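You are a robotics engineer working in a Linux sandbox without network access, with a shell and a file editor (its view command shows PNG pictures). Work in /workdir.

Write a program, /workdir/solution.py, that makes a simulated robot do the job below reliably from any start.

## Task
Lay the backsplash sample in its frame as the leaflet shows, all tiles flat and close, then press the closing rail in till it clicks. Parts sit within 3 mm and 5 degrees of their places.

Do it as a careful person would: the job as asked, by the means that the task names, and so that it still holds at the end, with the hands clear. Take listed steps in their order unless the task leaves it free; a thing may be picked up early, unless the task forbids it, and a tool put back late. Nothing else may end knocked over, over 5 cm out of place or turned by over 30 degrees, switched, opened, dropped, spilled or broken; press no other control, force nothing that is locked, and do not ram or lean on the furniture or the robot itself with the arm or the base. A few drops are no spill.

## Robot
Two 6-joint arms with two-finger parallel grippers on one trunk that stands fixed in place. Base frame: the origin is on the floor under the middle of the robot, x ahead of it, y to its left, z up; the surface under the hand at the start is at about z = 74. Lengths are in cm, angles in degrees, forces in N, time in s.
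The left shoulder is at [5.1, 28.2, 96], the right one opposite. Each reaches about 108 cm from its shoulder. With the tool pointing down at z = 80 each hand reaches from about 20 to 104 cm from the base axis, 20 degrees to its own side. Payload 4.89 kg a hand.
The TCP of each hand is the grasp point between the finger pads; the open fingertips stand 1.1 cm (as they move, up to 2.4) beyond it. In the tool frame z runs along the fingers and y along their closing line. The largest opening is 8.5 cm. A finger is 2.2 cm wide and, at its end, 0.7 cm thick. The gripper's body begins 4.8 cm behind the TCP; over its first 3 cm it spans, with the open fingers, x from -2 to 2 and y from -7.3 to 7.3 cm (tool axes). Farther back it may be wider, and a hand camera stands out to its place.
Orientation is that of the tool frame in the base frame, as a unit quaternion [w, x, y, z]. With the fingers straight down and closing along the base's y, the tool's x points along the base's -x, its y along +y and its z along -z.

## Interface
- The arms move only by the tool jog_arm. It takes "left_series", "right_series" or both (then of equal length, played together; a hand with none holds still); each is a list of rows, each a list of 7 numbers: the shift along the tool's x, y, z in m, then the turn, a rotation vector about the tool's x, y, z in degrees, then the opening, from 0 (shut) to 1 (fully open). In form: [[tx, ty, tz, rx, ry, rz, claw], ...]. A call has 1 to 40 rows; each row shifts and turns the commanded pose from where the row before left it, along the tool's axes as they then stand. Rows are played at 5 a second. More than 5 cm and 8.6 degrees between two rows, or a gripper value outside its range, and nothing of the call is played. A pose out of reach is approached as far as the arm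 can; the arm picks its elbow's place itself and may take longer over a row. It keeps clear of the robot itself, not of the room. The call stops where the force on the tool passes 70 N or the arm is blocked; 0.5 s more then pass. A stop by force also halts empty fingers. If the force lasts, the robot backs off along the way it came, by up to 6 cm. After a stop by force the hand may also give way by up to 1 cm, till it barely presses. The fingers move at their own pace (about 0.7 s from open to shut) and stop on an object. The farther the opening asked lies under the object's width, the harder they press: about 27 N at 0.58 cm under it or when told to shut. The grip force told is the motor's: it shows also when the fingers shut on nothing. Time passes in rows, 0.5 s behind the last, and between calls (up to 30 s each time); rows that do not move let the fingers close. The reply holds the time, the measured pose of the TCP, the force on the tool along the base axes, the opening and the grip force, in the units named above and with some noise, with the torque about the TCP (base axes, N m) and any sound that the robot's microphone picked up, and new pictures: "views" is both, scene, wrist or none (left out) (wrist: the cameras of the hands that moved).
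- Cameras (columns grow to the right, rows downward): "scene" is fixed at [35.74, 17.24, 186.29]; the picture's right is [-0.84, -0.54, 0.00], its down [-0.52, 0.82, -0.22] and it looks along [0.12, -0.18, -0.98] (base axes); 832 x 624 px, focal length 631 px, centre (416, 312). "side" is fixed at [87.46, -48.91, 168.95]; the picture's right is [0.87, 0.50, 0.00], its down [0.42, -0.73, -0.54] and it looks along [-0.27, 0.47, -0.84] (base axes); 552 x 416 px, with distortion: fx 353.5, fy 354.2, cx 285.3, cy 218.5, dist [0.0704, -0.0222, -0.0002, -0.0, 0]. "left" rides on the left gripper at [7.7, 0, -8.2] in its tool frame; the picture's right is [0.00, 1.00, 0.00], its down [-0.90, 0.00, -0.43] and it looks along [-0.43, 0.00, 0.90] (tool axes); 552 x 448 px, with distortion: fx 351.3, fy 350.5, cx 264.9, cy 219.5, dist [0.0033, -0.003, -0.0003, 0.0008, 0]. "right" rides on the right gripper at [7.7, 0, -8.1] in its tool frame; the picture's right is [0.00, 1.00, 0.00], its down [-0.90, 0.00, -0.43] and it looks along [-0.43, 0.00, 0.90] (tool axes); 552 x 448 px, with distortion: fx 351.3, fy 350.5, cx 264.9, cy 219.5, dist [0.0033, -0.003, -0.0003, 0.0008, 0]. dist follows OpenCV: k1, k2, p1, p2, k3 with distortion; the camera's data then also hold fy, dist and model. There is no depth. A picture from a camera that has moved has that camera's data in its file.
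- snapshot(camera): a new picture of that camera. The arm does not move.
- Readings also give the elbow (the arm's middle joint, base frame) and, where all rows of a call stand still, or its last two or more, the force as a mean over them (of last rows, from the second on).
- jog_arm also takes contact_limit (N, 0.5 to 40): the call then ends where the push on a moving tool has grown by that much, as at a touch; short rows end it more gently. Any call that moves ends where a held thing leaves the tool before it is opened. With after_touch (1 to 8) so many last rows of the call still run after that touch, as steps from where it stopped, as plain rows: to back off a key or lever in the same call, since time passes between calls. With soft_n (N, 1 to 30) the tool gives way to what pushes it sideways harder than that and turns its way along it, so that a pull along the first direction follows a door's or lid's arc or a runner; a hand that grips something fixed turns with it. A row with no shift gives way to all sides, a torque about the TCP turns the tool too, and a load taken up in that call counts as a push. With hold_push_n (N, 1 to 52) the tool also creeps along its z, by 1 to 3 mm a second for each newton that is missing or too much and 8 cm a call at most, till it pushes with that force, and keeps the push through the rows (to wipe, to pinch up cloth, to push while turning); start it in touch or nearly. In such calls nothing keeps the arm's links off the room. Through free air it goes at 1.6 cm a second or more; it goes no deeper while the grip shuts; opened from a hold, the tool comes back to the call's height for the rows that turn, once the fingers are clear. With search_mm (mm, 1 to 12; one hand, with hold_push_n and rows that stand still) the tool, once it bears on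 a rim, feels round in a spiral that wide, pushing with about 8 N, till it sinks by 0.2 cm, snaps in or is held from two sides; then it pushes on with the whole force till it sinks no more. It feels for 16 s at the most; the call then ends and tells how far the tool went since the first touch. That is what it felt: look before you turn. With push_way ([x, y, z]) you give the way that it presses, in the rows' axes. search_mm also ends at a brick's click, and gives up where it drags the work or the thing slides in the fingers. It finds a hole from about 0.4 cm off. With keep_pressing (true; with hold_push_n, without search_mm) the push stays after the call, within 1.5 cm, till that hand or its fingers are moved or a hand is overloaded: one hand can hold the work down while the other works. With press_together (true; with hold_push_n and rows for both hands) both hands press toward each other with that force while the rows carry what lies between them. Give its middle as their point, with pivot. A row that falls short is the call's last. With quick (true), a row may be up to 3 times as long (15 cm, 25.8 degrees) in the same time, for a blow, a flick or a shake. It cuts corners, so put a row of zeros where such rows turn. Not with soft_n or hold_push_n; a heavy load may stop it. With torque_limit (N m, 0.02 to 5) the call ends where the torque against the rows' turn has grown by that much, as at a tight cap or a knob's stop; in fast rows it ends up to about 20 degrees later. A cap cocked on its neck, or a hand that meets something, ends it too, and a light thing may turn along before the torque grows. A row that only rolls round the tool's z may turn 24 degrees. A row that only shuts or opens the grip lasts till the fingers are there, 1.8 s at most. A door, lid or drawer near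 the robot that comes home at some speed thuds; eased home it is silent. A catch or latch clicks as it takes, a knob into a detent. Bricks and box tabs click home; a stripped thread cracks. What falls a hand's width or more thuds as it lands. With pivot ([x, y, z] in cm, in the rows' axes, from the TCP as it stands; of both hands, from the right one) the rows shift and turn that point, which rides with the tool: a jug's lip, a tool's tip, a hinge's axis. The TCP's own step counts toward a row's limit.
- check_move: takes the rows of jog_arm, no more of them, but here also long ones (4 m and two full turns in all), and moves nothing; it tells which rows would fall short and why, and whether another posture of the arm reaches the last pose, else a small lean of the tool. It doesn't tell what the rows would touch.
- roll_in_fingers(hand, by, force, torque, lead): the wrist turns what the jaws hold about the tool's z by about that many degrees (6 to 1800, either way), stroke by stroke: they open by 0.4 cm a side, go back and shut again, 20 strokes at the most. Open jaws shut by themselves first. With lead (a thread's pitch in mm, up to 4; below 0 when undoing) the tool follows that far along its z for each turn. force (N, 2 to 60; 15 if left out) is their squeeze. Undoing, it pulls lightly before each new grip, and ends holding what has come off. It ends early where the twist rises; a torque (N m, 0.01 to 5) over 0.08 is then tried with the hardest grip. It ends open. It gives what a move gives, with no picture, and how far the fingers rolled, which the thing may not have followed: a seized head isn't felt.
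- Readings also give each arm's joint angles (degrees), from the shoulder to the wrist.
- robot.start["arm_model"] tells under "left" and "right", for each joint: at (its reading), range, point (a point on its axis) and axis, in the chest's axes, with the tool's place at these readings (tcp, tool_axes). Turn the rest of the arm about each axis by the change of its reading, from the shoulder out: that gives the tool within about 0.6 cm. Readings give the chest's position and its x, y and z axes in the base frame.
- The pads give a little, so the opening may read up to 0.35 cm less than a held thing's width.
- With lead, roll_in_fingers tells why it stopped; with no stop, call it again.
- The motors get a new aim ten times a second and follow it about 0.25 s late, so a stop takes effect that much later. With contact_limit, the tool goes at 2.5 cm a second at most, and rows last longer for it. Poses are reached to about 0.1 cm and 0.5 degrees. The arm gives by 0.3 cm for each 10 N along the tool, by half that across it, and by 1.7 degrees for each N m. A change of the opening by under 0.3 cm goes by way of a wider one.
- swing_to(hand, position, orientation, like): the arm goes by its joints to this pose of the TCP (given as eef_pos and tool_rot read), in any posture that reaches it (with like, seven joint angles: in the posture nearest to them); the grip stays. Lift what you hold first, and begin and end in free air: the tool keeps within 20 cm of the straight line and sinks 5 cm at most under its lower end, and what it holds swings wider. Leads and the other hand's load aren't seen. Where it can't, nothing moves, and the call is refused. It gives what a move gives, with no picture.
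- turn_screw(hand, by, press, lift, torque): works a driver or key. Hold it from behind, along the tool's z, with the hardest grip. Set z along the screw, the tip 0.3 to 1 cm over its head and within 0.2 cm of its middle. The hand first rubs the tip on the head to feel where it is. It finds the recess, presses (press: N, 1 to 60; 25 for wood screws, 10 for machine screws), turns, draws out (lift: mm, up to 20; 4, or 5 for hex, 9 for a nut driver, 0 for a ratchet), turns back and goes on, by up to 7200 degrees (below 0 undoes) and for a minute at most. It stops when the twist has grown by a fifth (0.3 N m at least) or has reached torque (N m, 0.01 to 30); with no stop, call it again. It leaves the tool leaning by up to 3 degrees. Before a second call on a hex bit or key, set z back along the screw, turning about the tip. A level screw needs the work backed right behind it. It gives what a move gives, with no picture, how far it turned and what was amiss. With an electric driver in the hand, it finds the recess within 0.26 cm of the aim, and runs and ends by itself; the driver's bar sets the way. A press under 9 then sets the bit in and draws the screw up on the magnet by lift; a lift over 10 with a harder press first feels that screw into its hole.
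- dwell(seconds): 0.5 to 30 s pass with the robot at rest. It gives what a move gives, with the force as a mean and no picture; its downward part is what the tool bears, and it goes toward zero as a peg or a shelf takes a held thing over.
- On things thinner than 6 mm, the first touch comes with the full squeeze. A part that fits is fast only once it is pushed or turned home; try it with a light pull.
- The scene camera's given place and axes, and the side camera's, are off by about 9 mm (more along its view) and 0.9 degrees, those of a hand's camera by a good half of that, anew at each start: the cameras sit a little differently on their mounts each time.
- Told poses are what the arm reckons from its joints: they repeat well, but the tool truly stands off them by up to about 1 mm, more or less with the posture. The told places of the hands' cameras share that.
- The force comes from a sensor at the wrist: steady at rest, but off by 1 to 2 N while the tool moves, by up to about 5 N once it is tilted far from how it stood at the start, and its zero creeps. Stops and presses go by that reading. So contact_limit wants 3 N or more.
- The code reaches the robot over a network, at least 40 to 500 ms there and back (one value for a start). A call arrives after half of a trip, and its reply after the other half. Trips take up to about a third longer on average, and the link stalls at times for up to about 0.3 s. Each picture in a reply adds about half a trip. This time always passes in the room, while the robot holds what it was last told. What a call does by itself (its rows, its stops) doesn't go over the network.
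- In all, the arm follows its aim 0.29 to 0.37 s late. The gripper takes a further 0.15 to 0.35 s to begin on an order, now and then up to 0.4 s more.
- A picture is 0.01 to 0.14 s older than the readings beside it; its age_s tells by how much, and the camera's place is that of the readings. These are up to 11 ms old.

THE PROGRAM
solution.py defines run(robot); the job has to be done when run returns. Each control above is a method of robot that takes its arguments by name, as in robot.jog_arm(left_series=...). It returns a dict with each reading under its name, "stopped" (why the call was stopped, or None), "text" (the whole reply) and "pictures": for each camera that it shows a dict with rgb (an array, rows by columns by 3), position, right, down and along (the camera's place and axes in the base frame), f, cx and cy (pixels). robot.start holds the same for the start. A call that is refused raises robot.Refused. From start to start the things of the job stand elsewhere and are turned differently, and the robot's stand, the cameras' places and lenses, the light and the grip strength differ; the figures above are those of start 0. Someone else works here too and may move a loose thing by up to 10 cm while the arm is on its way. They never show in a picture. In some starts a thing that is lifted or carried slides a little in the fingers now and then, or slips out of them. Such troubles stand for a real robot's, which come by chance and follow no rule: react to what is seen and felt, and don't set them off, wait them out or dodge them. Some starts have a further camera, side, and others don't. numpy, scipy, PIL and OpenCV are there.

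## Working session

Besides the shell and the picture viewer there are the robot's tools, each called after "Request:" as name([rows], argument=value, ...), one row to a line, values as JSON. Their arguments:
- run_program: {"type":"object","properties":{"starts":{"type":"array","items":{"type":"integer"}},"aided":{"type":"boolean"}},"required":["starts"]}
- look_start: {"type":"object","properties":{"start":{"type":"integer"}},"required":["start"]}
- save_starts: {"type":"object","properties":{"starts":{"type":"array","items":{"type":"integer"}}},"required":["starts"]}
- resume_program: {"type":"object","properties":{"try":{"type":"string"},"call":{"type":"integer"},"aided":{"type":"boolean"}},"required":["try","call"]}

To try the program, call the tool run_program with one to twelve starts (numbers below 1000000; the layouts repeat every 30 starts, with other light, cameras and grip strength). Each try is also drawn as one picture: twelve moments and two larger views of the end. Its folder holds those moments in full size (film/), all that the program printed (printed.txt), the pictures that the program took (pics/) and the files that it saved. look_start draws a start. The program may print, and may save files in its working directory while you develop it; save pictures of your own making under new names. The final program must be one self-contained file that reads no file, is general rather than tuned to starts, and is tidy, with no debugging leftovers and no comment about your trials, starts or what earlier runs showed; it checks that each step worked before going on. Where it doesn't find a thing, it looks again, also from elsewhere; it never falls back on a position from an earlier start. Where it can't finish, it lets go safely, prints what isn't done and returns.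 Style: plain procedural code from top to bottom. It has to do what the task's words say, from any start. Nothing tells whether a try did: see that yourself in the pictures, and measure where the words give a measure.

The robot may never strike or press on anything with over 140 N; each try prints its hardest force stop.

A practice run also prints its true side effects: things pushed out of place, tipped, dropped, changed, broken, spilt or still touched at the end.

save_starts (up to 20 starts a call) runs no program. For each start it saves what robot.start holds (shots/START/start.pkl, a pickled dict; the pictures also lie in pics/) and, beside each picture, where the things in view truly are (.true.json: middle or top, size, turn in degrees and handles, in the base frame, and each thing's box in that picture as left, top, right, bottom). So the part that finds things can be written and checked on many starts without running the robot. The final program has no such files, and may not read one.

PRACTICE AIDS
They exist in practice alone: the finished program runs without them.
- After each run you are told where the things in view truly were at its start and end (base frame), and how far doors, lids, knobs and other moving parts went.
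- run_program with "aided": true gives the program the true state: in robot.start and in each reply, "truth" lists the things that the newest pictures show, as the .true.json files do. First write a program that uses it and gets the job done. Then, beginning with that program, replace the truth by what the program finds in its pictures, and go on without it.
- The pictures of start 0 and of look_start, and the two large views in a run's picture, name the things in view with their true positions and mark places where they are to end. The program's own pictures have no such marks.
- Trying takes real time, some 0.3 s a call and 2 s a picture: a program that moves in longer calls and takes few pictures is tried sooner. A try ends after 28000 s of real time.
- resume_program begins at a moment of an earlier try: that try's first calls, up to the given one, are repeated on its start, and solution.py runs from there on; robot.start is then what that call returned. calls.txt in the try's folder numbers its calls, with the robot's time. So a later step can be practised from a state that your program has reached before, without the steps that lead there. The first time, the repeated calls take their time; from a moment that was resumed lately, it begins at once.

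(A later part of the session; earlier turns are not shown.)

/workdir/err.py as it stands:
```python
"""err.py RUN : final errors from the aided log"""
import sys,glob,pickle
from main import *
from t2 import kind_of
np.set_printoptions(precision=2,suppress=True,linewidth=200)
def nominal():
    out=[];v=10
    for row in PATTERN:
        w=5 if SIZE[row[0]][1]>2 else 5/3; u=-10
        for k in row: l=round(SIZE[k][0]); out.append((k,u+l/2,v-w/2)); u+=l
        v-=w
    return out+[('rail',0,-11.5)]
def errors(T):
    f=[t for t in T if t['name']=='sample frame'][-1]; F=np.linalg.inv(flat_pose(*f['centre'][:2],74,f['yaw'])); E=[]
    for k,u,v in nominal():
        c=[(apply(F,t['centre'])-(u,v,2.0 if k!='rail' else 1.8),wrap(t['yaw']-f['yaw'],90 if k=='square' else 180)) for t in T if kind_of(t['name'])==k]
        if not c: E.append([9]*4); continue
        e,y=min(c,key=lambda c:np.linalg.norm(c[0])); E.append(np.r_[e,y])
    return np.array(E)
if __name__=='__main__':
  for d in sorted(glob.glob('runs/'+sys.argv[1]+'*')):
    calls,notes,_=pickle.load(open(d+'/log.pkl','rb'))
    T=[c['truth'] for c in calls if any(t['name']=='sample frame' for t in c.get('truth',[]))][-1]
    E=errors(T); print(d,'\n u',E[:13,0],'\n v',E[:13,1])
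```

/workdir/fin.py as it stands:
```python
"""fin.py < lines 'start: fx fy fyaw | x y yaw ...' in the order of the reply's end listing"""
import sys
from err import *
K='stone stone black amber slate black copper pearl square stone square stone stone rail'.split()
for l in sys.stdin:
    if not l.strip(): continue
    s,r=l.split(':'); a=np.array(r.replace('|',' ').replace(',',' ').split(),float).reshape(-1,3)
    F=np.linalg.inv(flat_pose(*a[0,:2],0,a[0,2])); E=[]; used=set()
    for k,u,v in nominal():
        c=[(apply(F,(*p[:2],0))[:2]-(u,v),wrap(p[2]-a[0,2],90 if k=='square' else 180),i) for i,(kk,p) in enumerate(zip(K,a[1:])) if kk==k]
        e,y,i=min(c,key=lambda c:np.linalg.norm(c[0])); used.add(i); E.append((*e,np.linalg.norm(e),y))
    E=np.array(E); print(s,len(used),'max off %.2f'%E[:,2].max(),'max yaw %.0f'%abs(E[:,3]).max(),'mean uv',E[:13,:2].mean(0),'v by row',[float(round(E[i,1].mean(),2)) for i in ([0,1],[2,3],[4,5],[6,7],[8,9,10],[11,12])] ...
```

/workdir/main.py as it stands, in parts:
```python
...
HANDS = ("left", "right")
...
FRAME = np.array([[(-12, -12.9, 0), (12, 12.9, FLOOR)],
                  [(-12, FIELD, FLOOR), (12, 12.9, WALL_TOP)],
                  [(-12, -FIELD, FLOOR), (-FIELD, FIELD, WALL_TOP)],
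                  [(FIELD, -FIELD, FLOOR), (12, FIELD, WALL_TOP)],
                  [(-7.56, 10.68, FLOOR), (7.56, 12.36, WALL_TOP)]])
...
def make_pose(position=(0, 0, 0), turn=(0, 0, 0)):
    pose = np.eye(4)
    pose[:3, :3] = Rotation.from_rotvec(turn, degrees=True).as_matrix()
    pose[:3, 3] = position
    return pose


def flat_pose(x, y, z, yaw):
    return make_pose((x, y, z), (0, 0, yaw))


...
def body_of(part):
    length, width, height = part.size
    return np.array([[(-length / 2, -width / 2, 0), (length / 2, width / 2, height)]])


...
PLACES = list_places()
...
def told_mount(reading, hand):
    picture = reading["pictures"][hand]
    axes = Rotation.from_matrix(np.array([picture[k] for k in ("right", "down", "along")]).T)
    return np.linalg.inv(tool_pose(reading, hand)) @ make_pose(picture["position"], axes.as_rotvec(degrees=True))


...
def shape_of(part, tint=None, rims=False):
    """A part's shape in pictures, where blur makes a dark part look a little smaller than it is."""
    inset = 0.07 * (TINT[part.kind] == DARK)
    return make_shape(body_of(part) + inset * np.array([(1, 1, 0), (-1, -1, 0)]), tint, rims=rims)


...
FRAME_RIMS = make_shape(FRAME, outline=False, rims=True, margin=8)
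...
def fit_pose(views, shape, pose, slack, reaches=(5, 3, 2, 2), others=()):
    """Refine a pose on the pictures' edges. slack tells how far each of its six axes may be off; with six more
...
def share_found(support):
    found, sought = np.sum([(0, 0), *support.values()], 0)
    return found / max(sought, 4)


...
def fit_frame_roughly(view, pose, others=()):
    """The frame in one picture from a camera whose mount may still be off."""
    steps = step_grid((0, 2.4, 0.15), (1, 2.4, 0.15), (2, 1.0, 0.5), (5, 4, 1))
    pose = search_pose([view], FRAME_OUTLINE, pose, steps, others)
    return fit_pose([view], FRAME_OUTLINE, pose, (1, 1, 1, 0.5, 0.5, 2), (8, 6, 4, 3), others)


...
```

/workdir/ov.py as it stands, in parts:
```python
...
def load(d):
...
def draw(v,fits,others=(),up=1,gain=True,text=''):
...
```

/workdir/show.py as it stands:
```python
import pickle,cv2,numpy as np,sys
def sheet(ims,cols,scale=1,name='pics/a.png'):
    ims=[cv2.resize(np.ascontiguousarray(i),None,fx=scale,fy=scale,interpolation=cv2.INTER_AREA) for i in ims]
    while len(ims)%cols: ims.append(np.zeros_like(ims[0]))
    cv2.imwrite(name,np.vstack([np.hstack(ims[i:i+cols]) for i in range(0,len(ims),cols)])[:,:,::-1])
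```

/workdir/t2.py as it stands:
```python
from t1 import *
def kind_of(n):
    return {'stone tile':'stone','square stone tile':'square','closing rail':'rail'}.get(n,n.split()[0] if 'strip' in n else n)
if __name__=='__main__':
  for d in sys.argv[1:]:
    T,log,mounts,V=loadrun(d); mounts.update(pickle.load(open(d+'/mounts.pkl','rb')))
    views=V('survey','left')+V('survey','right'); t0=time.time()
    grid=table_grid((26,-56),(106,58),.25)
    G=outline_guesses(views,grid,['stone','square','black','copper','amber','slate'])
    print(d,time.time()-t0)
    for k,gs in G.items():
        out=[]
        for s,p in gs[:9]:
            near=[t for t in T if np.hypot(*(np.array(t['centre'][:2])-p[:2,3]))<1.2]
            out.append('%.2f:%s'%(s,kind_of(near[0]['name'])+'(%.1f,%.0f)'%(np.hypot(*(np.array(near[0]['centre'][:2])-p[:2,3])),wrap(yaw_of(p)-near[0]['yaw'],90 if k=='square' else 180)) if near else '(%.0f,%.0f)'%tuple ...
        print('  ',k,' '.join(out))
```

```bash
cd /workdir && cat > t62.py <<'E'
import json
from ov import *
from err import nominal
calls,notes,T,view=load('030_start432'); M={h:told_mount(calls[0],h) for h in HANDS}
def V(f):
    h=f.split('_')[-1]; j=json.load(open(f+'.json')); rgb=cv2.imread(f+'.png')[:,:,::-1]
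    cam=make_pose(j['position'],Rotation.from_matrix(np.array([j[k] for k in ('right','down','along')]).T).as_rotvec(degrees=True))
    return dict(hand=h,mounts=dict(M),tool=cam@np.linalg.inv(M[h]),opening=8.5,log=np.log(cv2.GaussianBlur(np.float32(rgb),(0,0),.7)+12),focal=(j['f'],j['fy']),centre=(j['cx'],j['cy']),dist=j['dist'],rgb=rgb)
ims=[]
for f,idx in (('459_left',[8,9,10,11]),('482_left',[8,9,10,11,12])):
    v=V('runs/034_start492/pics/'+f); F=flat_pose(67.2,-4.38,74,-87.4)
    F,_=fit_frame_roughly(v,F)
    oth=[(body_of(p),F@p.pose) for p in PLACES[:idx[-1]+1]]
    F,s=fit_pose([v],FRAME_RIMS,F,(.3,.3,.3,.5,.5,.5),(5,4,3,2),oth); print(f,'frame share %.2f'%share_found(s)); fits=[(FRAME_RIMS,F)]
    for i in idx[-2:] if f[:3]=='482' else idx[-1:]:
        p=PLACES[i]; sh=shape_of(p); q,s=fit_pose([v],sh,F@p.pose,(.1,.2,0,0,0,1.5),(3,2,2),[(FRAME,F)]); fits.append((sh,q))
        e=(np.linalg.inv(F)@q)[:2,3]-nominal()[i][1:]; print('  ',nominal()[i],'off',e,'= %.2f'%np.linalg.norm(e),'share %.2f'%share_found(s))
    ims.append(draw(v,fits,up=1.5))
sheet(ims,2,1)
E
python3 t62.py
```

```text
459_left frame share 0.87
   ('stone', -5.0, -7.5) off [-0.05  0.1 ] = 0.11 share 1.00
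482_left frame share 0.64
   ('stone', -5.0, -7.5) off [-0.13  0.05] = 0.14 share 0.09
   ('stone', 5.0, -7.5) off [-0.09  0.14] = 0.16 share 0.17
```

View /workdir/pics/a.png

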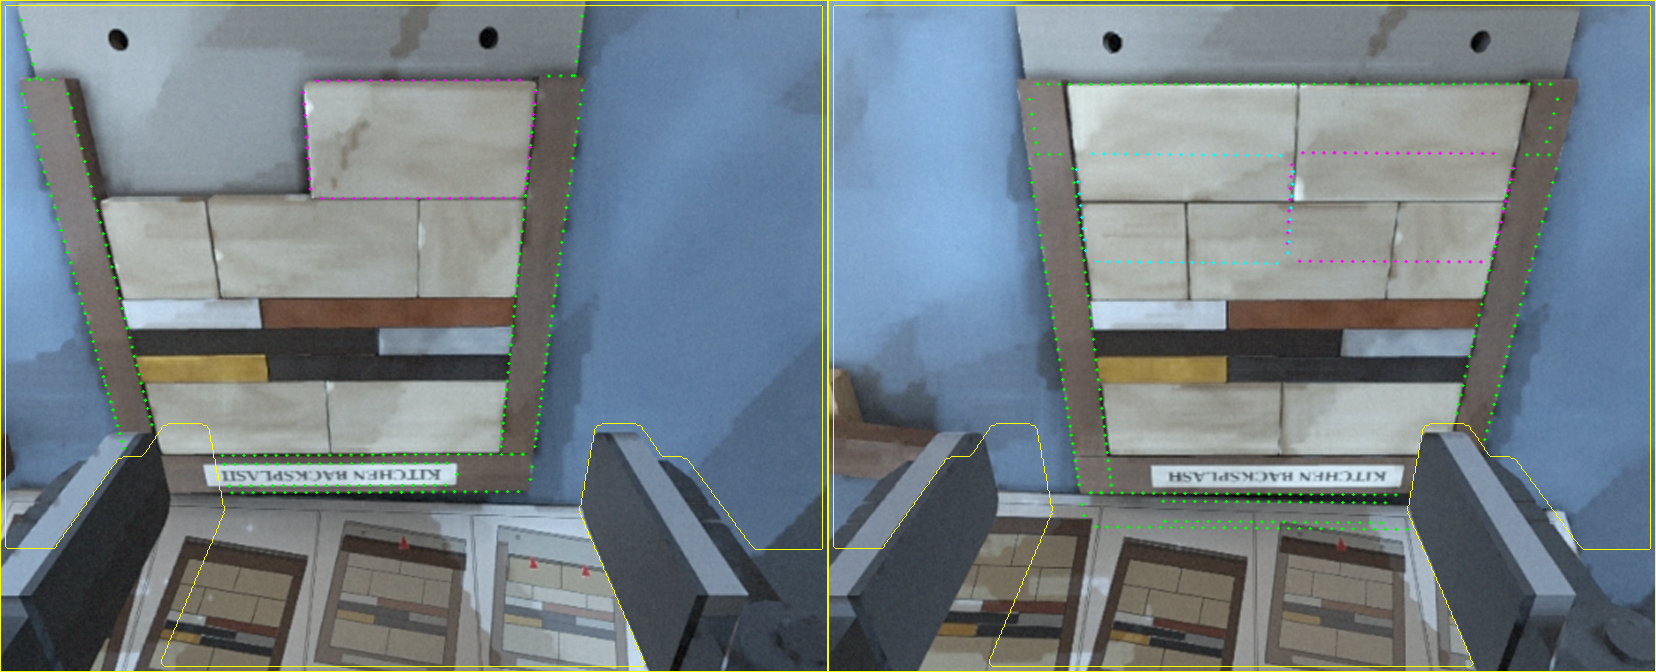

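```bash
cd /workdir && sed -i 's/    F,_=fit_frame_roughly(v,F)/    F=search_pose([v],FRAME_RIMS,F,step_grid((0,1,.07),(1,1,.07),(2,.5,.25),(5,2,.5)))/' t62.py && python3 t62.py
```

```text
459_left frame share 0.86
   ('stone', -5.0, -7.5) off [-0.05  0.09] = 0.10 share 1.00
482_left frame share 0.86
   ('stone', -5.0, -7.5) off [-0.16  0.15] = 0.22 share 0.98
   ('stone', 5.0, -7.5) off [-0.08  0.11] = 0.14 share 0.98
```

View /workdir/pics/a.png

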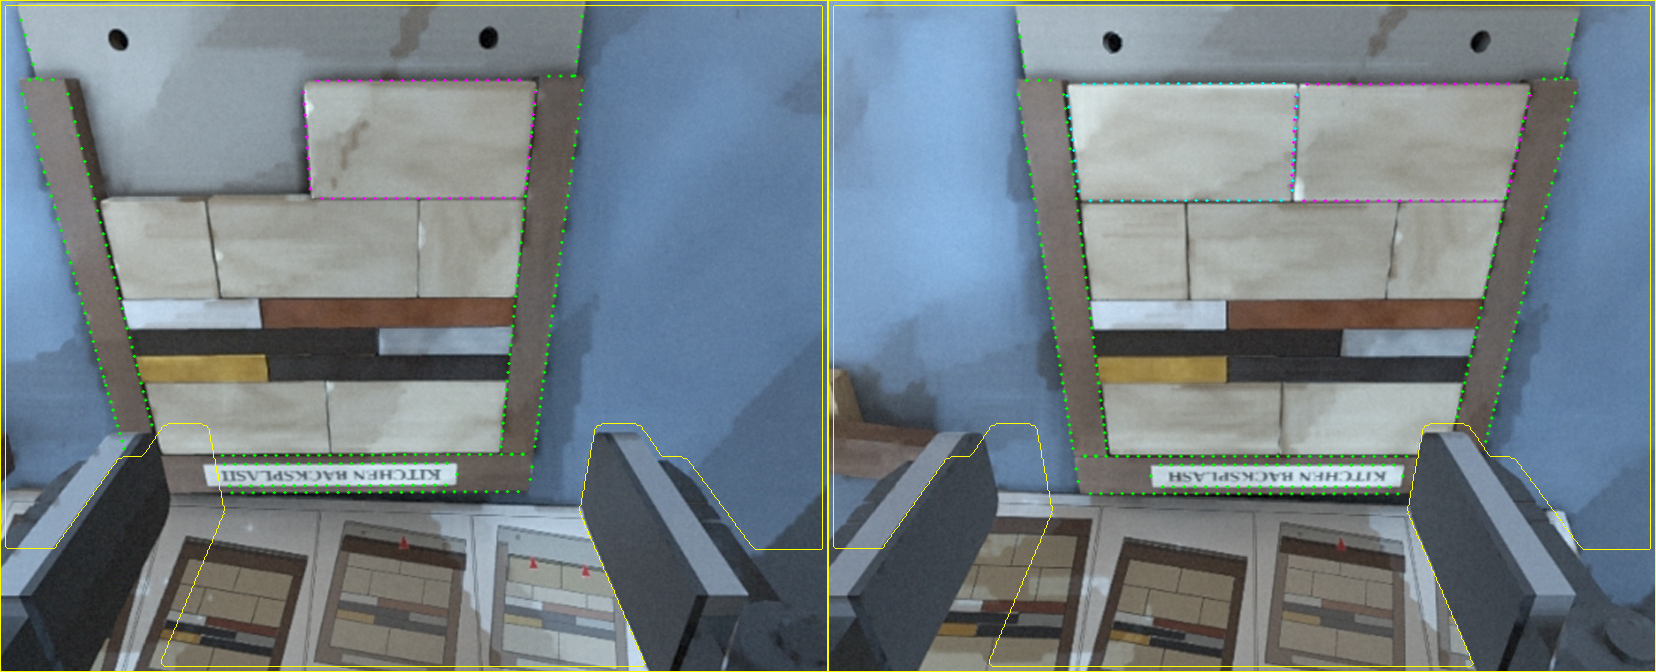

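```bash
cd /workdir; cp solution.py final_1310f6ca.py
```

```text
(no output)
```

Request:
run_program(starts=[497,498,499,500,501,502,503,504,505,506], aided=false)

```text
start 497: the program ran to its end; ended at 871 s after 374 calls; force stops 0; side effects: none; picture: runs/035_start497/film.png
truly, at the start (base frame, cm): sample frame middle [76.8, 2.4, 75.3], turned -90.0 degrees; stone tile middle [53.6, -0.3, 74.6], turned -95.0 degrees; stone tile middle [66.9, 25.9, 74.6], turned -155.0 degrees; black strip middle [78.0, -19.7, 74.6], turned -136.0 degrees; amber strip middle [56.6, -11.3, 74.6], turned 87.0 degrees; slate strip middle [81.7, -40.2, 74.6], turned -117.0 degrees; black strip middle [73.3, -29.0, 74.6], turned 179.0 degrees; copper strip middle [43.9, -36.4, 74.6], turned -95.0 degrees; pearl strip middle [68.5, -21.7, 74.6], turned 73.0 degrees; square stone tile middle [81.4, 22.2, 74.6], turned 119.0 degrees; stone tile middle [48.7, 15.4, 74.6], turned 112.0 degrees; square stone tile middle [98.1, -34.6, 74.6], turned -19.0 degrees; stone tile middle [82.0, 44.3, 74.6], turned 20.0 degrees; stone tile middle [90.9, 32.1, 74.6], turned 14.0 degrees; closing rail middle [87.6, -27.8, 75.9], turned -90.0 degrees; drilled stile middle [68.6, -47.5, 85.4], turned -90.0 degrees
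truly, at the end (base frame, cm): sample frame middle [76.8, 2.4, 75.3], turned -90.0 degrees; stone tile middle [84.4, -2.5, 76.0], turned -90.0 degrees; stone tile middle [84.4, 7.5, 76.0], turned 90.0 degrees; black strip middle [81.1, 5.9, 76.0], turned 90.0 degrees; amber strip middle [81.1, -4.1, 76.0], turned 90.0 degrees; slate strip middle [79.4, 8.9, 76.0], turned 90.0 degrees; black strip middle [79.4, -1.2, 76.0], turned -90.0 degrees; copper strip middle [77.8, 5.9, 76.0], turned -90.0 degrees; pearl strip middle [77.8, -4.1, 76.0], turned 90.0 degrees; square stone tile middle [74.5, 9.9, 76.0], turned 0.0 degrees; stone tile middle [74.5, 2.5, 76.0], turned 90.0 degrees; square stone tile middle [74.5, -5.1, 76.0], turned 90.0 degrees; stone tile middle [69.5, -2.6, 76.0], turned 90.0 degrees; stone tile middle [69.5, 7.4, 76.0], turned -90.0 degrees; closing rail middle [65.3, 2.3, 75.8], turned 90.0 degrees; drilled stile middle [68.6, -47.5, 85.4], turned -90.0 degrees
Looking for the black part.
All tiles are laid and the rail has clicked in.

start 498: the program ran to its end; ended at 883 s after 397 calls; force stops 0; side effects: none; picture: runs/035_start498/film.png
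truly, at the start (base frame, cm): sample frame middle [64.7, 0.7, 75.3], turned -93.0 degrees; stone tile middle [56.9, 24.5, 74.6], turned -83.0 degrees; stone tile middle [33.4, 16.1, 74.6], turned 25.0 degrees; black strip middle [45.8, 13.6, 74.6], turned 101.0 degrees; amber strip middle [40.0, -19.8, 74.6], turned 84.0 degrees; slate strip middle [54.3, -34.2, 74.6], turned -157.0 degrees; black strip middle [42.6, -36.5, 74.6], turned 164.0 degrees; copper strip middle [52.1, -18.9, 74.6], turned 173.0 degrees; pearl strip middle [40.9, -4.3, 74.6], turned -5.0 degrees; square stone tile middle [45.4, 32.4, 74.6], turned -110.0 degrees; stone tile middle [79.2, 34.2, 74.6], turned 104.0 degrees; square stone tile middle [57.2, -26.2, 74.6], turned -166.0 degrees; stone tile middle [68.3, 38.6, 74.6], turned -150.0 degrees; stone tile middle [67.9, 22.9, 74.6], turned -98.0 degrees; closing rail middle [68.2, -30.3, 75.9], turned -70.0 degrees; rail holder middle [68.2, -30.3, 74.8], turned -70.0 degrees
truly, at the end (base frame, cm): sample frame middle [64.8, 0.7, 75.3], turned -93.0 degrees; stone tile middle [72.1, -4.6, 76.0], turned 87.0 degrees; stone tile middle [62.4, 0.9, 76.0], turned -93.0 degrees; black strip middle [69.2, 4.0, 76.0], turned 87.0 degrees; amber strip middle [68.7, -6.1, 76.0], turned 87.0 degrees; slate strip middle [67.7, 7.1, 76.0], turned 87.0 degrees; black strip middle [67.2, -3.0, 76.0], turned -93.0 degrees; copper strip middle [65.9, 4.1, 76.0], turned 87.0 degrees; pearl strip middle [65.4, -5.9, 76.0], turned 87.0 degrees; square stone tile middle [62.8, 8.3, 76.0], turned 177.0 degrees; stone tile middle [57.1, -3.9, 76.0], turned -93.0 degrees; square stone tile middle [62.0, -6.6, 76.0], turned -93.0 degrees; stone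 tile middle [57.7, 6.1, 76.0], turned 87.0 degrees; stone tile middle [72.5, 5.4, 76.0], turned 87.0 degrees; closing rail middle [53.3, 1.2, 75.8], turned -93.0 degrees; drilled stile middle [58.6, -47.5, 85.4], turned -90.0 degrees
Looking for the copper part.
Looking for the square part.
Looking for the square part.
All tiles are laid and the rail has clicked in.

start 499: the program ran to its end; ended at 891 s after 373 calls; force stops 0; side effects: none; picture: runs/035_start499/film.png
truly, at the start (base frame, cm): sample frame middle [63.6, -4.2, 75.3], turned -90.0 degrees; stone tile middle [37.4, 6.2, 74.6], turned 84.0 degrees; stone tile middle [51.8, 16.2, 74.6], turned 87.0 degrees; black strip middle [39.0, -18.7, 74.6], turned 51.0 degrees; amber strip middle [36.9, -38.9, 74.6], turned 52.0 degrees; slate strip middle [47.6, -32.1, 74.6], turned 57.0 degrees; black strip middle [67.6, -25.1, 74.6], turned 87.0 degrees; copper strip middle [55.6, -37.6, 74.6], turned -98.0 degrees; pearl strip middle [53.4, -20.7, 74.6], turned 147.0 degrees; square stone tile middle [55.8, 33.1, 74.6], turned -42.0 degrees; stone tile middle [59.8, 19.4, 74.6], turned -106.0 degrees; square stone tile middle [69.8, -37.6, 74.6], turned -167.0 degrees; stone tile middle [68.7, 34.0, 74.6], turned -27.0 degrees; stone tile middle [75.3, 18.6, 74.6], turned 90.0 degrees; closing rail middle [80.3, -36.3, 75.9], turned -91.0 degrees; drilled stile middle [58.6, -52.5, 85.4], turned -90.0 degrees
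truly, at the end (base frame, cm): sample frame middle [63.5, -4.2, 75.3], turned -90.0 degrees; stone tile middle [56.2, 0.8, 76.0], turned 90.0 degrees; stone tile middle [61.1, -4.1, 76.0], turned 90.0 degrees; black strip middle [66.1, -7.8, 76.0], turned 90.0 degrees; amber strip middle [67.7, -10.8, 76.0], turned 90.0 degrees; slate strip middle [66.1, 2.3, 76.0], turned -90.0 degrees; black strip middle [67.7, -0.7, 76.0], turned -90.0 degrees; copper strip middle [64.4, -0.7, 76.0], turned -90.0 degrees; pearl strip middle [64.4, -10.8, 76.0], turned -90.0 degrees; square stone tile middle [61.2, 3.3, 76.0], turned -90.0 degrees; stone tile middle [71.0, -9.2, 76.0], turned -90.0 degrees; square stone tile middle [61.1, -11.7, 76.0], turned -90.0 degrees; stone tile middle [56.1, -9.2, 76.0], turned 90.0 degrees; stone tile middle [71.0, 0.8, 76.0], turned 90.0 degrees; closing rail middle [52.0, -4.2, 75.8], turned -90.0 degrees; drilled stile middle [58.6, -52.5, 85.4], turned -90.0 degrees
Looking for the black part.
All tiles are laid and the rail has clicked in.

start 500: the program ran to its end; ended at 851 s after 395 calls; force stops 0; side effects: none; picture: runs/035_start500/film.png
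truly, at the start (base frame, cm): sample frame middle [62.4, 1.3, 75.3], turned -93.0 degrees; stone tile middle [70.9, 41.3, 74.6], turned 48.0 degrees; stone tile middle [47.2, 37.6, 74.6], turned -124.0 degrees; black strip middle [35.1, -7.0, 74.6], turned 16.0 degrees; amber strip middle [40.6, -24.4, 74.6], turned 3.0 degrees; slate strip middle [51.9, -18.2, 74.6], turned -87.0 degrees; black strip middle [60.7, -23.9, 74.6], turned -77.0 degrees; copper strip middle [41.0, -18.1, 74.6], turned -178.0 degrees; pearl strip middle [40.5, -31.4, 74.6], turned 47.0 degrees; square stone tile middle [65.2, 20.2, 74.6], turned -114.0 degrees; stone tile middle [34.6, 3.6, 74.6], turned 8.0 degrees; square stone tile middle [61.2, -37.3, 74.6], turned -96.0 degrees; stone tile middle [54.4, 22.0, 74.6], turned -122.0 degrees; stone tile middle [38.7, 15.8, 74.6], turned 169.0 degrees; closing rail middle [73.8, -32.5, 75.9], turned -89.0 degrees; drilled stile middle [53.6, -47.5, 85.4], turned -90.0 degrees
truly, at the end (base frame, cm): sample frame middle [62.4, 1.3, 75.3], turned -93.0 degrees; stone tile middle [54.7, -3.2, 76.0], turned 87.0 degrees; stone tile middle [55.4, 6.7, 76.0], turned 87.0 degrees; black strip middle [64.8, -2.4, 76.0], turned 87.0 degrees; amber strip middle [66.3, -5.5, 76.0], turned 87.0 degrees; slate strip middle [65.4, 7.6, 76.0], turned 87.0 degrees; black strip middle [66.9, 4.5, 76.0], turned -93.0 degrees; copper strip middle [63.6, 4.7, 76.0], turned 87.0 degrees; pearl strip middle [62.9, -5.3, 76.0], turned 86.0 degrees; square stone tile middle [60.5, 8.9, 76.0], turned 177.0 degrees; stone tile middle [69.7, -4.1, 76.0], turned 87.0 degrees; square stone tile middle [59.5, -6.0, 76.0], turned -4.0 degrees; stone tile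 middle [70.3, 5.8, 76.0], turned 87.0 degrees; stone tile middle [60.1, 1.5, 76.0], turned 86.0 degrees; closing rail middle [50.9, 1.9, 75.8], turned -94.0 degrees; drilled stile middle [53.6, -47.5, 85.4], turned -90.0 degrees
Looking for the stone part.
Looking for the stone part.
All tiles are laid and the rail has clicked in.

start 501: the program ran to its end; ended at 756 s after 370 calls; force stops 0; side effects: none; picture: runs/035_start501/film.png
truly, at the start (base frame, cm): sample frame middle [76.0, -2.0, 75.3], turned -90.0 degrees; stone tile middle [95.9, 25.8, 74.6], turned -40.0 degrees; stone tile middle [56.8, 41.5, 74.6], turned 83.0 degrees; black strip middle [57.1, -21.0, 74.6], turned -170.0 degrees; amber strip middle [69.8, -24.9, 74.6], turned -25.0 degrees; slate strip middle [44.0, -43.1, 74.6], turned -79.0 degrees; black strip middle [52.0, 1.6, 74.6], turned -153.0 degrees; copper strip middle [55.6, -31.3, 74.6], turned 93.0 degrees; pearl strip middle [77.4, -38.6, 74.6], turned -45.0 degrees; square stone tile middle [84.9, 18.8, 74.6], turned 19.0 degrees; stone tile middle [56.5, 17.0, 74.6], turned -74.0 degrees; square stone tile middle [97.2, -31.5, 74.6], turned -33.0 degrees; stone tile middle [86.7, 43.3, 74.6], turned 41.0 degrees; stone tile middle [70.9, 21.0, 74.6], turned -65.0 degrees; closing rail middle [87.2, -31.6, 75.9], turned -93.0 degrees; drilled stile middle [68.6, -52.5, 85.4], turned -90.0 degrees
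truly, at the end (base frame, cm): sample frame middle [76.0, -2.0, 75.3], turned -90.0 degrees; stone tile middle [83.5, -7.0, 76.0], turned 90.0 degrees; stone tile middle [68.6, 3.1, 76.0], turned -90.0 degrees; black strip middle [78.6, -5.6, 76.0], turned -90.0 degrees; amber strip middle [80.2, -8.5, 76.0], turned 90.0 degrees; slate strip middle [78.6, 4.5, 76.0], turned -90.0 degrees; black strip middle [80.2, 1.5, 76.0], turned 90.0 degrees; copper strip middle [77.0, 1.5, 76.0], turned 90.0 degrees; pearl strip middle [76.9, -8.5, 76.0], turned 90.0 degrees; square stone tile middle [73.6, 5.5, 76.0], turned -90.0 degrees; stone tile middle [73.6, -1.9, 76.0], turned -90.0 degrees; square stone tile middle [73.6, -9.4, 76.0], turned 0.0 degrees; stone tile middle [68.5, -6.9, 76.0], turned 90.0 degrees; stone tile middle [83.6, 3.0, 76.0], turned -90.0 degrees; closing rail middle [64.5, -2.0, 75.8], turned 90.0 degrees; drilled stile middle [68.6, -52.5, 85.4], turned -90.0 degrees
All tiles are laid and the rail has clicked in.

start 502: the program ran to its end; ended at 1132 s after 395 calls; force stops 0; side effects: none; picture: runs/035_start502/film.png
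truly, at the start (base frame, cm): sample frame middle [64.6, -4.8, 75.3], turned -90.0 degrees; stone tile middle [62.9, 21.7, 74.6], turned -87.0 degrees; stone tile middle [47.6, 25.8, 74.6], turned 57.0 degrees; black strip middle [63.6, -25.8, 74.6], turned 85.0 degrees; amber strip middle [44.8, -13.0, 74.6], turned -119.0 degrees; slate strip middle [66.2, -43.8, 74.6], turned -51.0 degrees; black strip middle [87.9, -35.5, 74.6], turned 138.0 degrees; copper strip middle [51.0, -21.6, 74.6], turned 2.0 degrees; pearl strip middle [52.2, -29.5, 74.6], turned 23.0 degrees; square stone tile middle [73.8, 23.2, 74.6], turned -138.0 degrees; stone tile middle [82.0, 33.0, 74.6], turned -26.0 degrees; square stone tile middle [70.3, -22.7, 74.6], turned -116.0 degrees; stone tile middle [65.3, 40.5, 74.6], turned -69.0 degrees; stone tile middle [44.7, 6.1, 74.6], turned -114.0 degrees; closing rail middle [77.6, -31.8, 75.9], turned -90.0 degrees; drilled stile middle [58.6, -52.5, 85.4], turned -90.0 degrees
truly, at the end (base frame, cm): sample frame middle [64.6, -4.8, 75.3], turned -90.0 degrees; stone tile middle [72.2, 0.2, 76.0], turned -90.0 degrees; stone tile middle [47.6, 25.8, 74.6], turned 57.0 degrees; black strip middle [68.9, -1.3, 76.0], turned -90.0 degrees; amber strip middle [68.8, -11.4, 76.0], turned -90.0 degrees; slate strip middle [67.2, 1.7, 76.0], turned -90.0 degrees; black strip middle [87.9, -35.5, 74.6], turned 138.0 degrees; copper strip middle [51.0, -21.6, 74.6], turned 2.0 degrees; pearl strip middle [52.2, -29.5, 74.6], turned 23.0 degrees; square stone tile middle [73.8, 23.2, 74.6], turned -138.0 degrees; stone tile middle [82.0, 33.0, 74.6], turned -26.0 degrees; square stone tile middle [70.3, -22.7, 74.6], turned -116.0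 degrees; stone tile middle [65.3, 40.5, 74.6], turned -69.0 degrees; stone tile middle [72.2, -9.8, 76.0], turned 90.0 degrees; closing rail middle [77.6, -31.8, 75.9], turned -90.0 degrees; drilled stile middle [58.6, -52.5, 85.4], turned -90.0 degrees
Looking for the stone part.
Looking for the black part.
Looking for the black part.
Stopped: no black part was found. Not done: black, copper, pearl, square, stone, square, stone, stone, rail

start 503: the program ran to its end; ended at 1259 s after 498 calls; force stops 0; side effects: none; picture: runs/035_start503/film.png
truly, at the start (base frame, cm): sample frame middle [61.3, -4.0, 75.3], turned -90.0 degrees; stone tile middle [40.0, -5.2, 74.6], turned -136.0 degrees; stone tile middle [58.0, 19.0, 74.6], turned -7.0 degrees; black strip middle [50.7, -21.5, 74.6], turned -11.0 degrees; amber strip middle [49.3, -38.8, 74.6], turned 45.0 degrees; slate strip middle [35.1, -39.5, 74.6], turned 139.0 degrees; black strip middle [64.8, -38.8, 74.6], turned -80.0 degrees; copper strip middle [40.1, -29.7, 74.6], turned 169.0 degrees; pearl strip middle [57.9, -31.8, 74.6], turned 130.0 degrees; square stone tile middle [53.4, 35.7, 74.6], turned -166.0 degrees; stone tile middle [36.2, 19.7, 74.6], turned -174.0 degrees; square stone tile middle [35.8, -47.8, 74.6], turned -65.0 degrees; stone tile middle [66.8, 35.0, 74.6], turned -72.0 degrees; stone tile middle [70.2, 16.8, 74.6], turned 80.0 degrees; closing rail middle [72.1, -33.7, 75.9], turned -93.0 degrees; rail holder middle [72.1, -33.7, 74.8], turned -93.0 degrees
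truly, at the end (base frame, cm): sample frame middle [61.3, -4.0, 75.3], turned -90.0 degrees; stone tile middle [68.9, -8.9, 76.0], turned -90.0 degrees; stone tile middle [58.9, -3.9, 76.0], turned -90.0 degrees; black strip middle [65.5, -0.4, 76.0], turned -90.0 degrees; amber strip middle [65.6, -10.5, 76.0], turned 90.0 degrees; slate strip middle [63.9, 2.6, 76.0], turned 90.0 degrees; black strip middle [63.9, -7.5, 76.0], turned 90.0 degrees; copper strip middle [62.3, -0.4, 76.0], turned 90.0 degrees; pearl strip middle [62.3, -10.5, 76.0], turned -90.0 degrees; square stone tile middle [58.9, 3.6, 76.0], turned 90.0 degrees; stone tile middle [53.9, 1.1, 76.0], turned 90.0 degrees; square stone tile middle [58.9, -11.4, 76.0], turned 90.0 degrees; stone tile middle [54.0, -8.9, 76.0], turned 90.0 degrees; stone tile middle [68.9, 1.1, 76.0], turned 90.0 degrees; closing rail middle [49.8, -4.0, 75.8], turned -90.0 degrees; drilled stile middle [53.6, -52.5, 85.4], turned -90.0 degrees
The left hand was stopped on its way: fell short
Looking for the square part.
The left hand was stopped on its way: fell short
The left hand was stopped on its way: fell short
The left hand was stopped on its way: fell short
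Looking for the square part.
Looking for the rail part.
Looking for the rail part.
All tiles are laid and the rail has clicked in.

start 504: the program ran to its end; ended at 762 s after 357 calls; force stops 0; side effects: none; picture: runs/035_start504/film.png
truly, at the start (base frame, cm): sample frame middle [43.8, 0.4, 75.3], turned -22.0 degrees; stone tile middle [39.7, 26.7, 74.6], turned -64.0 degrees; stone tile middle [51.9, 29.4, 74.6], turned 70.0 degrees; black strip middle [49.0, -26.6, 74.6], turned -9.0 degrees; amber strip middle [73.5, -5.9, 74.6], turned -25.0 degrees; slate strip middle [64.2, -36.3, 74.6], turned 49.0 degrees; black strip middle [42.5, -20.0, 74.6], turned 172.0 degrees; copper strip middle [41.9, -32.7, 74.6], turned -13.0 degrees; pearl strip middle [63.4, -16.2, 74.6], turned -65.0 degrees; square stone tile middle [62.9, 31.8, 74.6], turned 58.0 degrees; stone tile middle [64.2, 3.8, 74.6], turned 94.0 degrees; square stone tile middle [55.8, -37.8, 74.6], turned 164.0 degrees; stone tile middle [65.8, 41.8, 74.6], turned 156.0 degrees; stone tile middle [67.7, 15.1, 74.6], turned 176.0 degrees; closing rail middle [78.7, -28.6, 75.9], turned -93.0 degrees; rail holder middle [78.7, -28.6, 74.8], turned -93.0 degrees
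truly, at the end (base frame, cm): sample frame middle [43.8, 0.4, 75.3], turned -22.0 degrees; stone tile middle [41.9, 9.3, 76.0], turned -22.0 degrees; stone tile middle [36.4, -4.7, 76.0], turned -22.0 degrees; black strip middle [48.0, 1.5, 76.0], turned 158.0 degrees; amber strip middle [51.4, 1.9, 76.0], turned 158.0 degrees; slate strip middle [38.7, 5.2, 76.0], turned -22.0 degrees; black strip middle [42.1, 5.6, 76.0], turned 158.0 degrees; copper strip middle [40.9, 2.6, 76.0], turned -22.0 degrees; pearl strip middle [50.2, -1.1, 76.0], turned 158.0 degrees; square stone tile middle [35.9, 0.9, 76.0], turned 68.0 degrees; stone tile middle [51.1, 5.6, 76.0], turned 158.0 degrees; square stone tile middle [49.8, -4.5, 76.0], turned -22.0 degrees; stone tile middle [45.7, -8.3, 76.0], turned -22.0 degrees; stone tile middle [42.8, -1.8, 76.0], turned 158.0 degrees; closing rail middle [39.5, -10.3, 75.8], turned 158.0 degrees; drilled stile middle [58.6, -52.5, 85.4], turned -90.0 degrees
All tiles are laid and the rail has clicked in.

start 505: the program ran to its end; ended at 800 s after 379 calls; force stops 0; side effects: none; picture: runs/035_start505/film.png
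truly, at the start (base frame, cm): sample frame middle [69.6, -4.8, 75.3], turned -90.0 degrees; stone tile middle [45.3, 18.7, 74.6], turned 96.0 degrees; stone tile middle [48.3, 4.0, 74.6], turned -105.0 degrees; black strip middle [46.7, -11.4, 74.6], turned -27.0 degrees; amber strip middle [46.9, -36.7, 74.6], turned -131.0 degrees; slate strip middle [47.1, -22.6, 74.6], turned 126.0 degrees; black strip middle [75.7, -26.7, 74.6], turned 86.0 degrees; copper strip middle [66.3, -28.6, 74.6], turned 169.0 degrees; pearl strip middle [89.9, -33.9, 74.6], turned -33.0 degrees; square stone tile middle [70.8, 27.8, 74.6], turned -37.0 degrees; stone tile middle [67.5, 15.7, 74.6], turned 67.0 degrees; square stone tile middle [72.1, -42.5, 74.6], turned -131.0 degrees; stone tile middle [81.9, 28.7, 74.6], turned -68.0 degrees; stone tile middle [81.0, 16.0, 74.6], turned 105.0 degrees; closing rail middle [82.4, -35.6, 75.9], turned -89.0 degrees; drilled stile middle [63.6, -52.5, 85.4], turned -90.0 degrees
truly, at the end (base frame, cm): sample frame middle [69.6, -4.8, 75.3], turned -90.0 degrees; stone tile middle [62.2, 0.2, 76.0], turned 90.0 degrees; stone tile middle [67.3, -4.7, 76.0], turned -90.0 degrees; black strip middle [72.2, -8.4, 76.0], turned 90.0 degrees; amber strip middle [73.8, -11.4, 76.0], turned -90.0 degrees; slate strip middle [72.2, 1.7, 76.0], turned 90.0 degrees; black strip middle [73.9, -1.3, 76.0], turned -90.0 degrees; copper strip middle [70.6, -1.3, 76.0], turned 90.0 degrees; pearl strip middle [70.6, -11.4, 76.0], turned 90.0 degrees; square stone tile middle [67.3, 2.7, 76.0], turned -90.0 degrees; stone tile middle [77.2, -9.8, 76.0], turned 90.0 degrees; square stone tile middle [67.2, -12.4, 76.0], turned 0.0 degrees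; stone tile middle [62.2, -9.8, 76.0], turned 90.0 degrees; stone tile middle [77.2, 0.2, 76.0], turned 90.0 degrees; closing rail middle [58.1, -4.8, 75.8], turned -90.0 degrees; drilled stile middle [63.6, -52.5, 85.4], turned -90.0 degrees
All tiles are laid and the rail has clicked in.

start 506: the program ran to its end; ended at 772 s after 357 calls; force stops 0; side effects: none; picture: runs/035_start506/film.png
truly, at the start (base frame, cm): sample frame middle [59.6, 0.2, 75.3], turned -90.0 degrees; stone tile middle [69.1, 32.3, 74.6], turned -88.0 degrees; stone tile middle [35.3, 14.7, 74.6], turned -132.0 degrees; black strip middle [52.9, -22.6, 74.6], turned -110.0 degrees; amber strip middle [38.6, -19.0, 74.6], turned -10.0 degrees; slate strip middle [37.2, -12.2, 74.6], turned 125.0 degrees; black strip middle [60.3, -20.2, 74.6], turned -88.0 degrees; copper strip middle [68.0, -21.9, 74.6], turned 86.0 degrees; pearl strip middle [40.7, -44.2, 74.6], turned 98.0 degrees; square stone tile middle [71.4, 17.5, 74.6], turned 91.0 degrees; stone tile middle [56.5, 21.0, 74.6], turned -162.0 degrees; square stone tile middle [64.0, -35.3, 74.6], turned -128.0 degrees; stone tile middle [78.5, 27.6, 74.6], turned 117.0 degrees; stone tile middle [40.6, 33.6, 74.6], turned 46.0 degrees; closing rail middle [74.1, -31.6, 75.9], turned -88.0 degrees; rail holder middle [74.1, -31.6, 74.8], turned -88.0 degrees
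truly, at the end (base frame, cm): sample frame middle [59.6, 0.2, 75.3], turned -90.0 degrees; stone tile middle [52.3, -4.8, 76.0], turned -90.0 degrees; stone tile middle [57.3, 0.3, 76.0], turned 90.0 degrees; black strip middle [62.2, -3.3, 76.0], turned -90.0 degrees; amber strip middle [63.9, -6.4, 76.0], turned 90.0 degrees; slate strip middle [62.2, 6.7, 76.0], turned 90.0 degrees; black strip middle [63.9, 3.7, 76.0], turned 90.0 degrees; copper strip middle [60.6, 3.7, 76.0], turned -90.0 degrees; pearl strip middle [60.5, -6.3, 76.0], turned -90.0 degrees; square stone tile middle [57.3, 7.7, 76.0], turned 0.0 degrees; stone tile middle [67.2, 5.2, 76.0], turned 90.0 degrees; square stone tile middle [57.2, -7.3, 76.0], turned 0.0 degrees; stone tile middle [67.2, -4.8, 76.0], turned -90.0 degrees; stone tile middle [52.3, 5.2, 76.0], turned -90.0 degrees; closing rail middle [48.1, 0.2, 75.8], turned -90.0 degrees; drilled stile middle [53.6, -47.5, 85.4], turned -90.0 degrees
All tiles are laid and the rail has clicked in.
```

```bash
cd /workdir; python3 fin.py <<'E' | cut -c1-60
497: 76.8 2.4 -90|84.4 -2.5 -90,84.4 7.5 90,81.1 5.9 90,81.1 -4.1 90,79.4 8.9 90,79.4 -1.2 -90,77.8 5.9 -90,77.8 -4.1 90,74.5 9.9 0,74.5 2.5 90,74.5 -5.1 90,69.5 -2.6 90,69.5 7.4 -90,65.3 2.3 90
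498: 64.8 0.7 -93|72.1 -4.6 87,62.4 0.9 -93,69.2 4.0 87,68.7 -6.1 87,67.7 7.1 87,67.2 -3.0 -93,65.9 4.1 87,65.4 -5.9 87,62.8 8.3 177,57.1 -3.9 -93,62.0 -6.6 -93,57.7 6.1 87,72.5 5.4 87,53.3 1.2 -93
499: 63.5 -4.2 -90|56.2 0.8 90,61.1 -4.1 90,66.1 -7.8 90,67.7 -10.8 90,66.1 2.3 -90,67.7 -0.7 -90,64.4 -0.7 -90,64.4 -10.8 -90,61.2 3.3 -90,71.0 -9.2 -90,61.1 -11.7 -90,56.1 -9.2 90,71.0 0.8 90,52.0 -4.2 -90
500: 62.4 1.3 -93|54.7 -3.2 87,55.4 6.7 87,64.8 -2.4 87,66.3 -5.5 87,65.4 7.6 87,66.9 4.5 -93,63.6 4.7 87,62.9 -5.3 86,60.5 8.9 177,69.7 -4.1 87,59.5 -6.0 -4,70.3 5.8 87,60.1 1.5 86,50.9 1.9 -94
501: 76.0 -2.0 -90|83.5 -7.0 90,68.6 3.1 -90,78.6 -5.6 -90,80.2 -8.5 90,78.6 4.5 -90,80.2 1.5 90,77.0 1.5 90,76.9 -8.5 90,73.6 5.5 -90,73.6 -1.9 -90,73.6 -9.4 0,68.5 -6.9 90,83.6 3.0 -90,64.5 -2.0 90
503: 61.3 -4.0 -90|68.9 -8.9 -90,58.9 -3.9 -90,65.5 -0.4 -90,65.6 -10.5 90,63.9 2.6 90,63.9 -7.5 90,62.3 -0.4 90,62.3 -10.5 -90,58.9 3.6 90,53.9 1.1 90,58.9 -11.4 90,54.0 -8.9 90,68.9 1.1 90,49.8 -4.0 -90
504: 43.8 0.4 -22|41.9 9.3 -22,36.4 -4.7 -22,48.0 1.5 158,51.4 1.9 158,38.7 5.2 -22,42.1 5.6 158,40.9 2.6 -22,50.2 -1.1 158,35.9 0.9 68,51.1 5.6 158,49.8 -4.5 -22,45.7 -8.3 -22,42.8 -1.8 158,39.5 -10.3 158
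505: 69.6 -4.8 -90|62.2 0.2 90,67.3 -4.7 -90,72.2 -8.4 90,73.8 -11.4 -90,72.2 1.7 90,73.9 -1.3 -90,70.6 -1.3 90,70.6 -11.4 90,67.3 2.7 -90,77.2 -9.8 90,67.2 -12.4 0,62.2 -9.8 90,77.2 0.2 90,58.1 -4.8 -90
506: 59.6 0.2 -90|52.3 -4.8 -90,57.3 0.3 90,62.2 -3.3 -90,63.9 -6.4 90,62.2 6.7 90,63.9 3.7 90,60.6 3.7 -90,60.5 -6.3 -90,57.3 7.7 0,67.2 5.2 90,57.2 -7.3 0,67.2 -4.8 -90,52.3 5.2 -90,48.1 0.2 -90
E
ls runs/035_start502/pics/*.png | xargs -n1 basename | tr '\n' ' '; grep -h "parts\|faint" runs/030_start442/notes.txt | cut -c1-200
```

```text
497 14 max off 0.22 max yaw 0 mean uv [-0.02  0.15] v by row
498 14 max off 0.13 max yaw 0 mean uv [-0.01  0.07] v by row
499 14 max off 0.20 max yaw 0 mean uv [0.02 0.08] v by row [
500 14 max off 0.23 max yaw 1 mean uv [0.02 0.12] v by row [
501 14 max off 0.17 max yaw 0 mean uv [-0.02  0.08] v by row
503 14 max off 0.22 max yaw 0 mean uv [-0.08  0.12] v by row
504 14 max off 0.23 max yaw 0 mean uv [-0.04  0.08] v by row
505 14 max off 0.22 max yaw 0 mean uv [0.02 0.12] v by row [
506 14 max off 0.22 max yaw 0 mean uv [0.   0.14] v by row [
000_left.png 000_right.png 000_scene.png 000_side.png 006_left.png 008_left.png 011_left.png 013_left.png 016_left.png 018_left.png 021_left.png 025_right.png 027_right.png 030_right.png 033_right.png 035_right.png 038_right.png 040_right.png 044_right.png 046_right.png 049_right.png 052_right.png 056_left.png 059_left.png 061_left.png 064_left.png 067_left.png 069_left.png 071_left.png 075_right.png 078_right.png 080_right.png 084_left.png 086_left.png 088_left.png 091_left.png 093_left.png 097_right.png 099_right.png 101_right.png 104_right.png 106_right.png 110_left.png 118_left.png 120_left.png 123_left.png 125_left.png 132_left.png 147_left.png 149_left.png 156_left.png 172_left.png 175_left.png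 178_left.png 180_left.png 182_left.png 185_left.png 187_left.png 189_left.png 192_right.png 194_right.png 196_right.png 200_left.png 203_left.png 205_left.png 207_left.png 209_left.png 212_right.png 214_right.png 217_right.png 219_right.png 221_right.png 225_right.png 227_right.png 229_right.png 232_right.png 235_right.png 237_right.png 240_left.png 242_left.png 244_left.png 248_right.png 250_right.png 252_right.png 255_left.png 258_left.png 260_left.png 262_left.png 264_left.png 267_right.png 269_right.png 271_right.png 274_right.png 276_right.png 280_right.png 282_right.png 284_right.png 286_right.png 292_right.png 306_right.png 308_right.png 315_right.png 328_right.png 330_right.png 337_right.png 350_right.png 353_left.png 356_left.png 358_left.png 361_right.png 363_right.png 365_right.png 368_left.png 370_left.png 373_left.png 375_left.png 377_left.png 380_right.png 382_right.png 384_right.png 386_right.png 388_right.png 392_right.png 394_right.png 396_right.png 399_left.png 401_left.png 403_left.png 406_right.png 408_right.png 410_right.png 414_left.png 416_left.png 418_left.png 420_left.png 422_left.png 425_right.png 427_right.png 429_right.png 431_right.png 433_right.png 437_right.png 439_right.png 441_right.png #49 t108 parts 14 [] black(88,-35)0.72 rail(78,-32)0.72 black(64,-26)0.85 stone(45,6)0.90 stone(63,22)0.90 square(74,23)0.95 stone(48,26)0.96 stone(82,33)0.97 square(70,-23)1.00 amber(45,-13)1.00 ston
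#195 t472 parts 9 [] black(88,-35)0.57 rail(78,-32)0.70 stone(48,26)0.92 square(74,23)0.97 stone(82,33)0.99 stone(65,40)1.02 pearl(52,-30)1.03 square(70,-23)1.04 copper(51,-22)1.06
```

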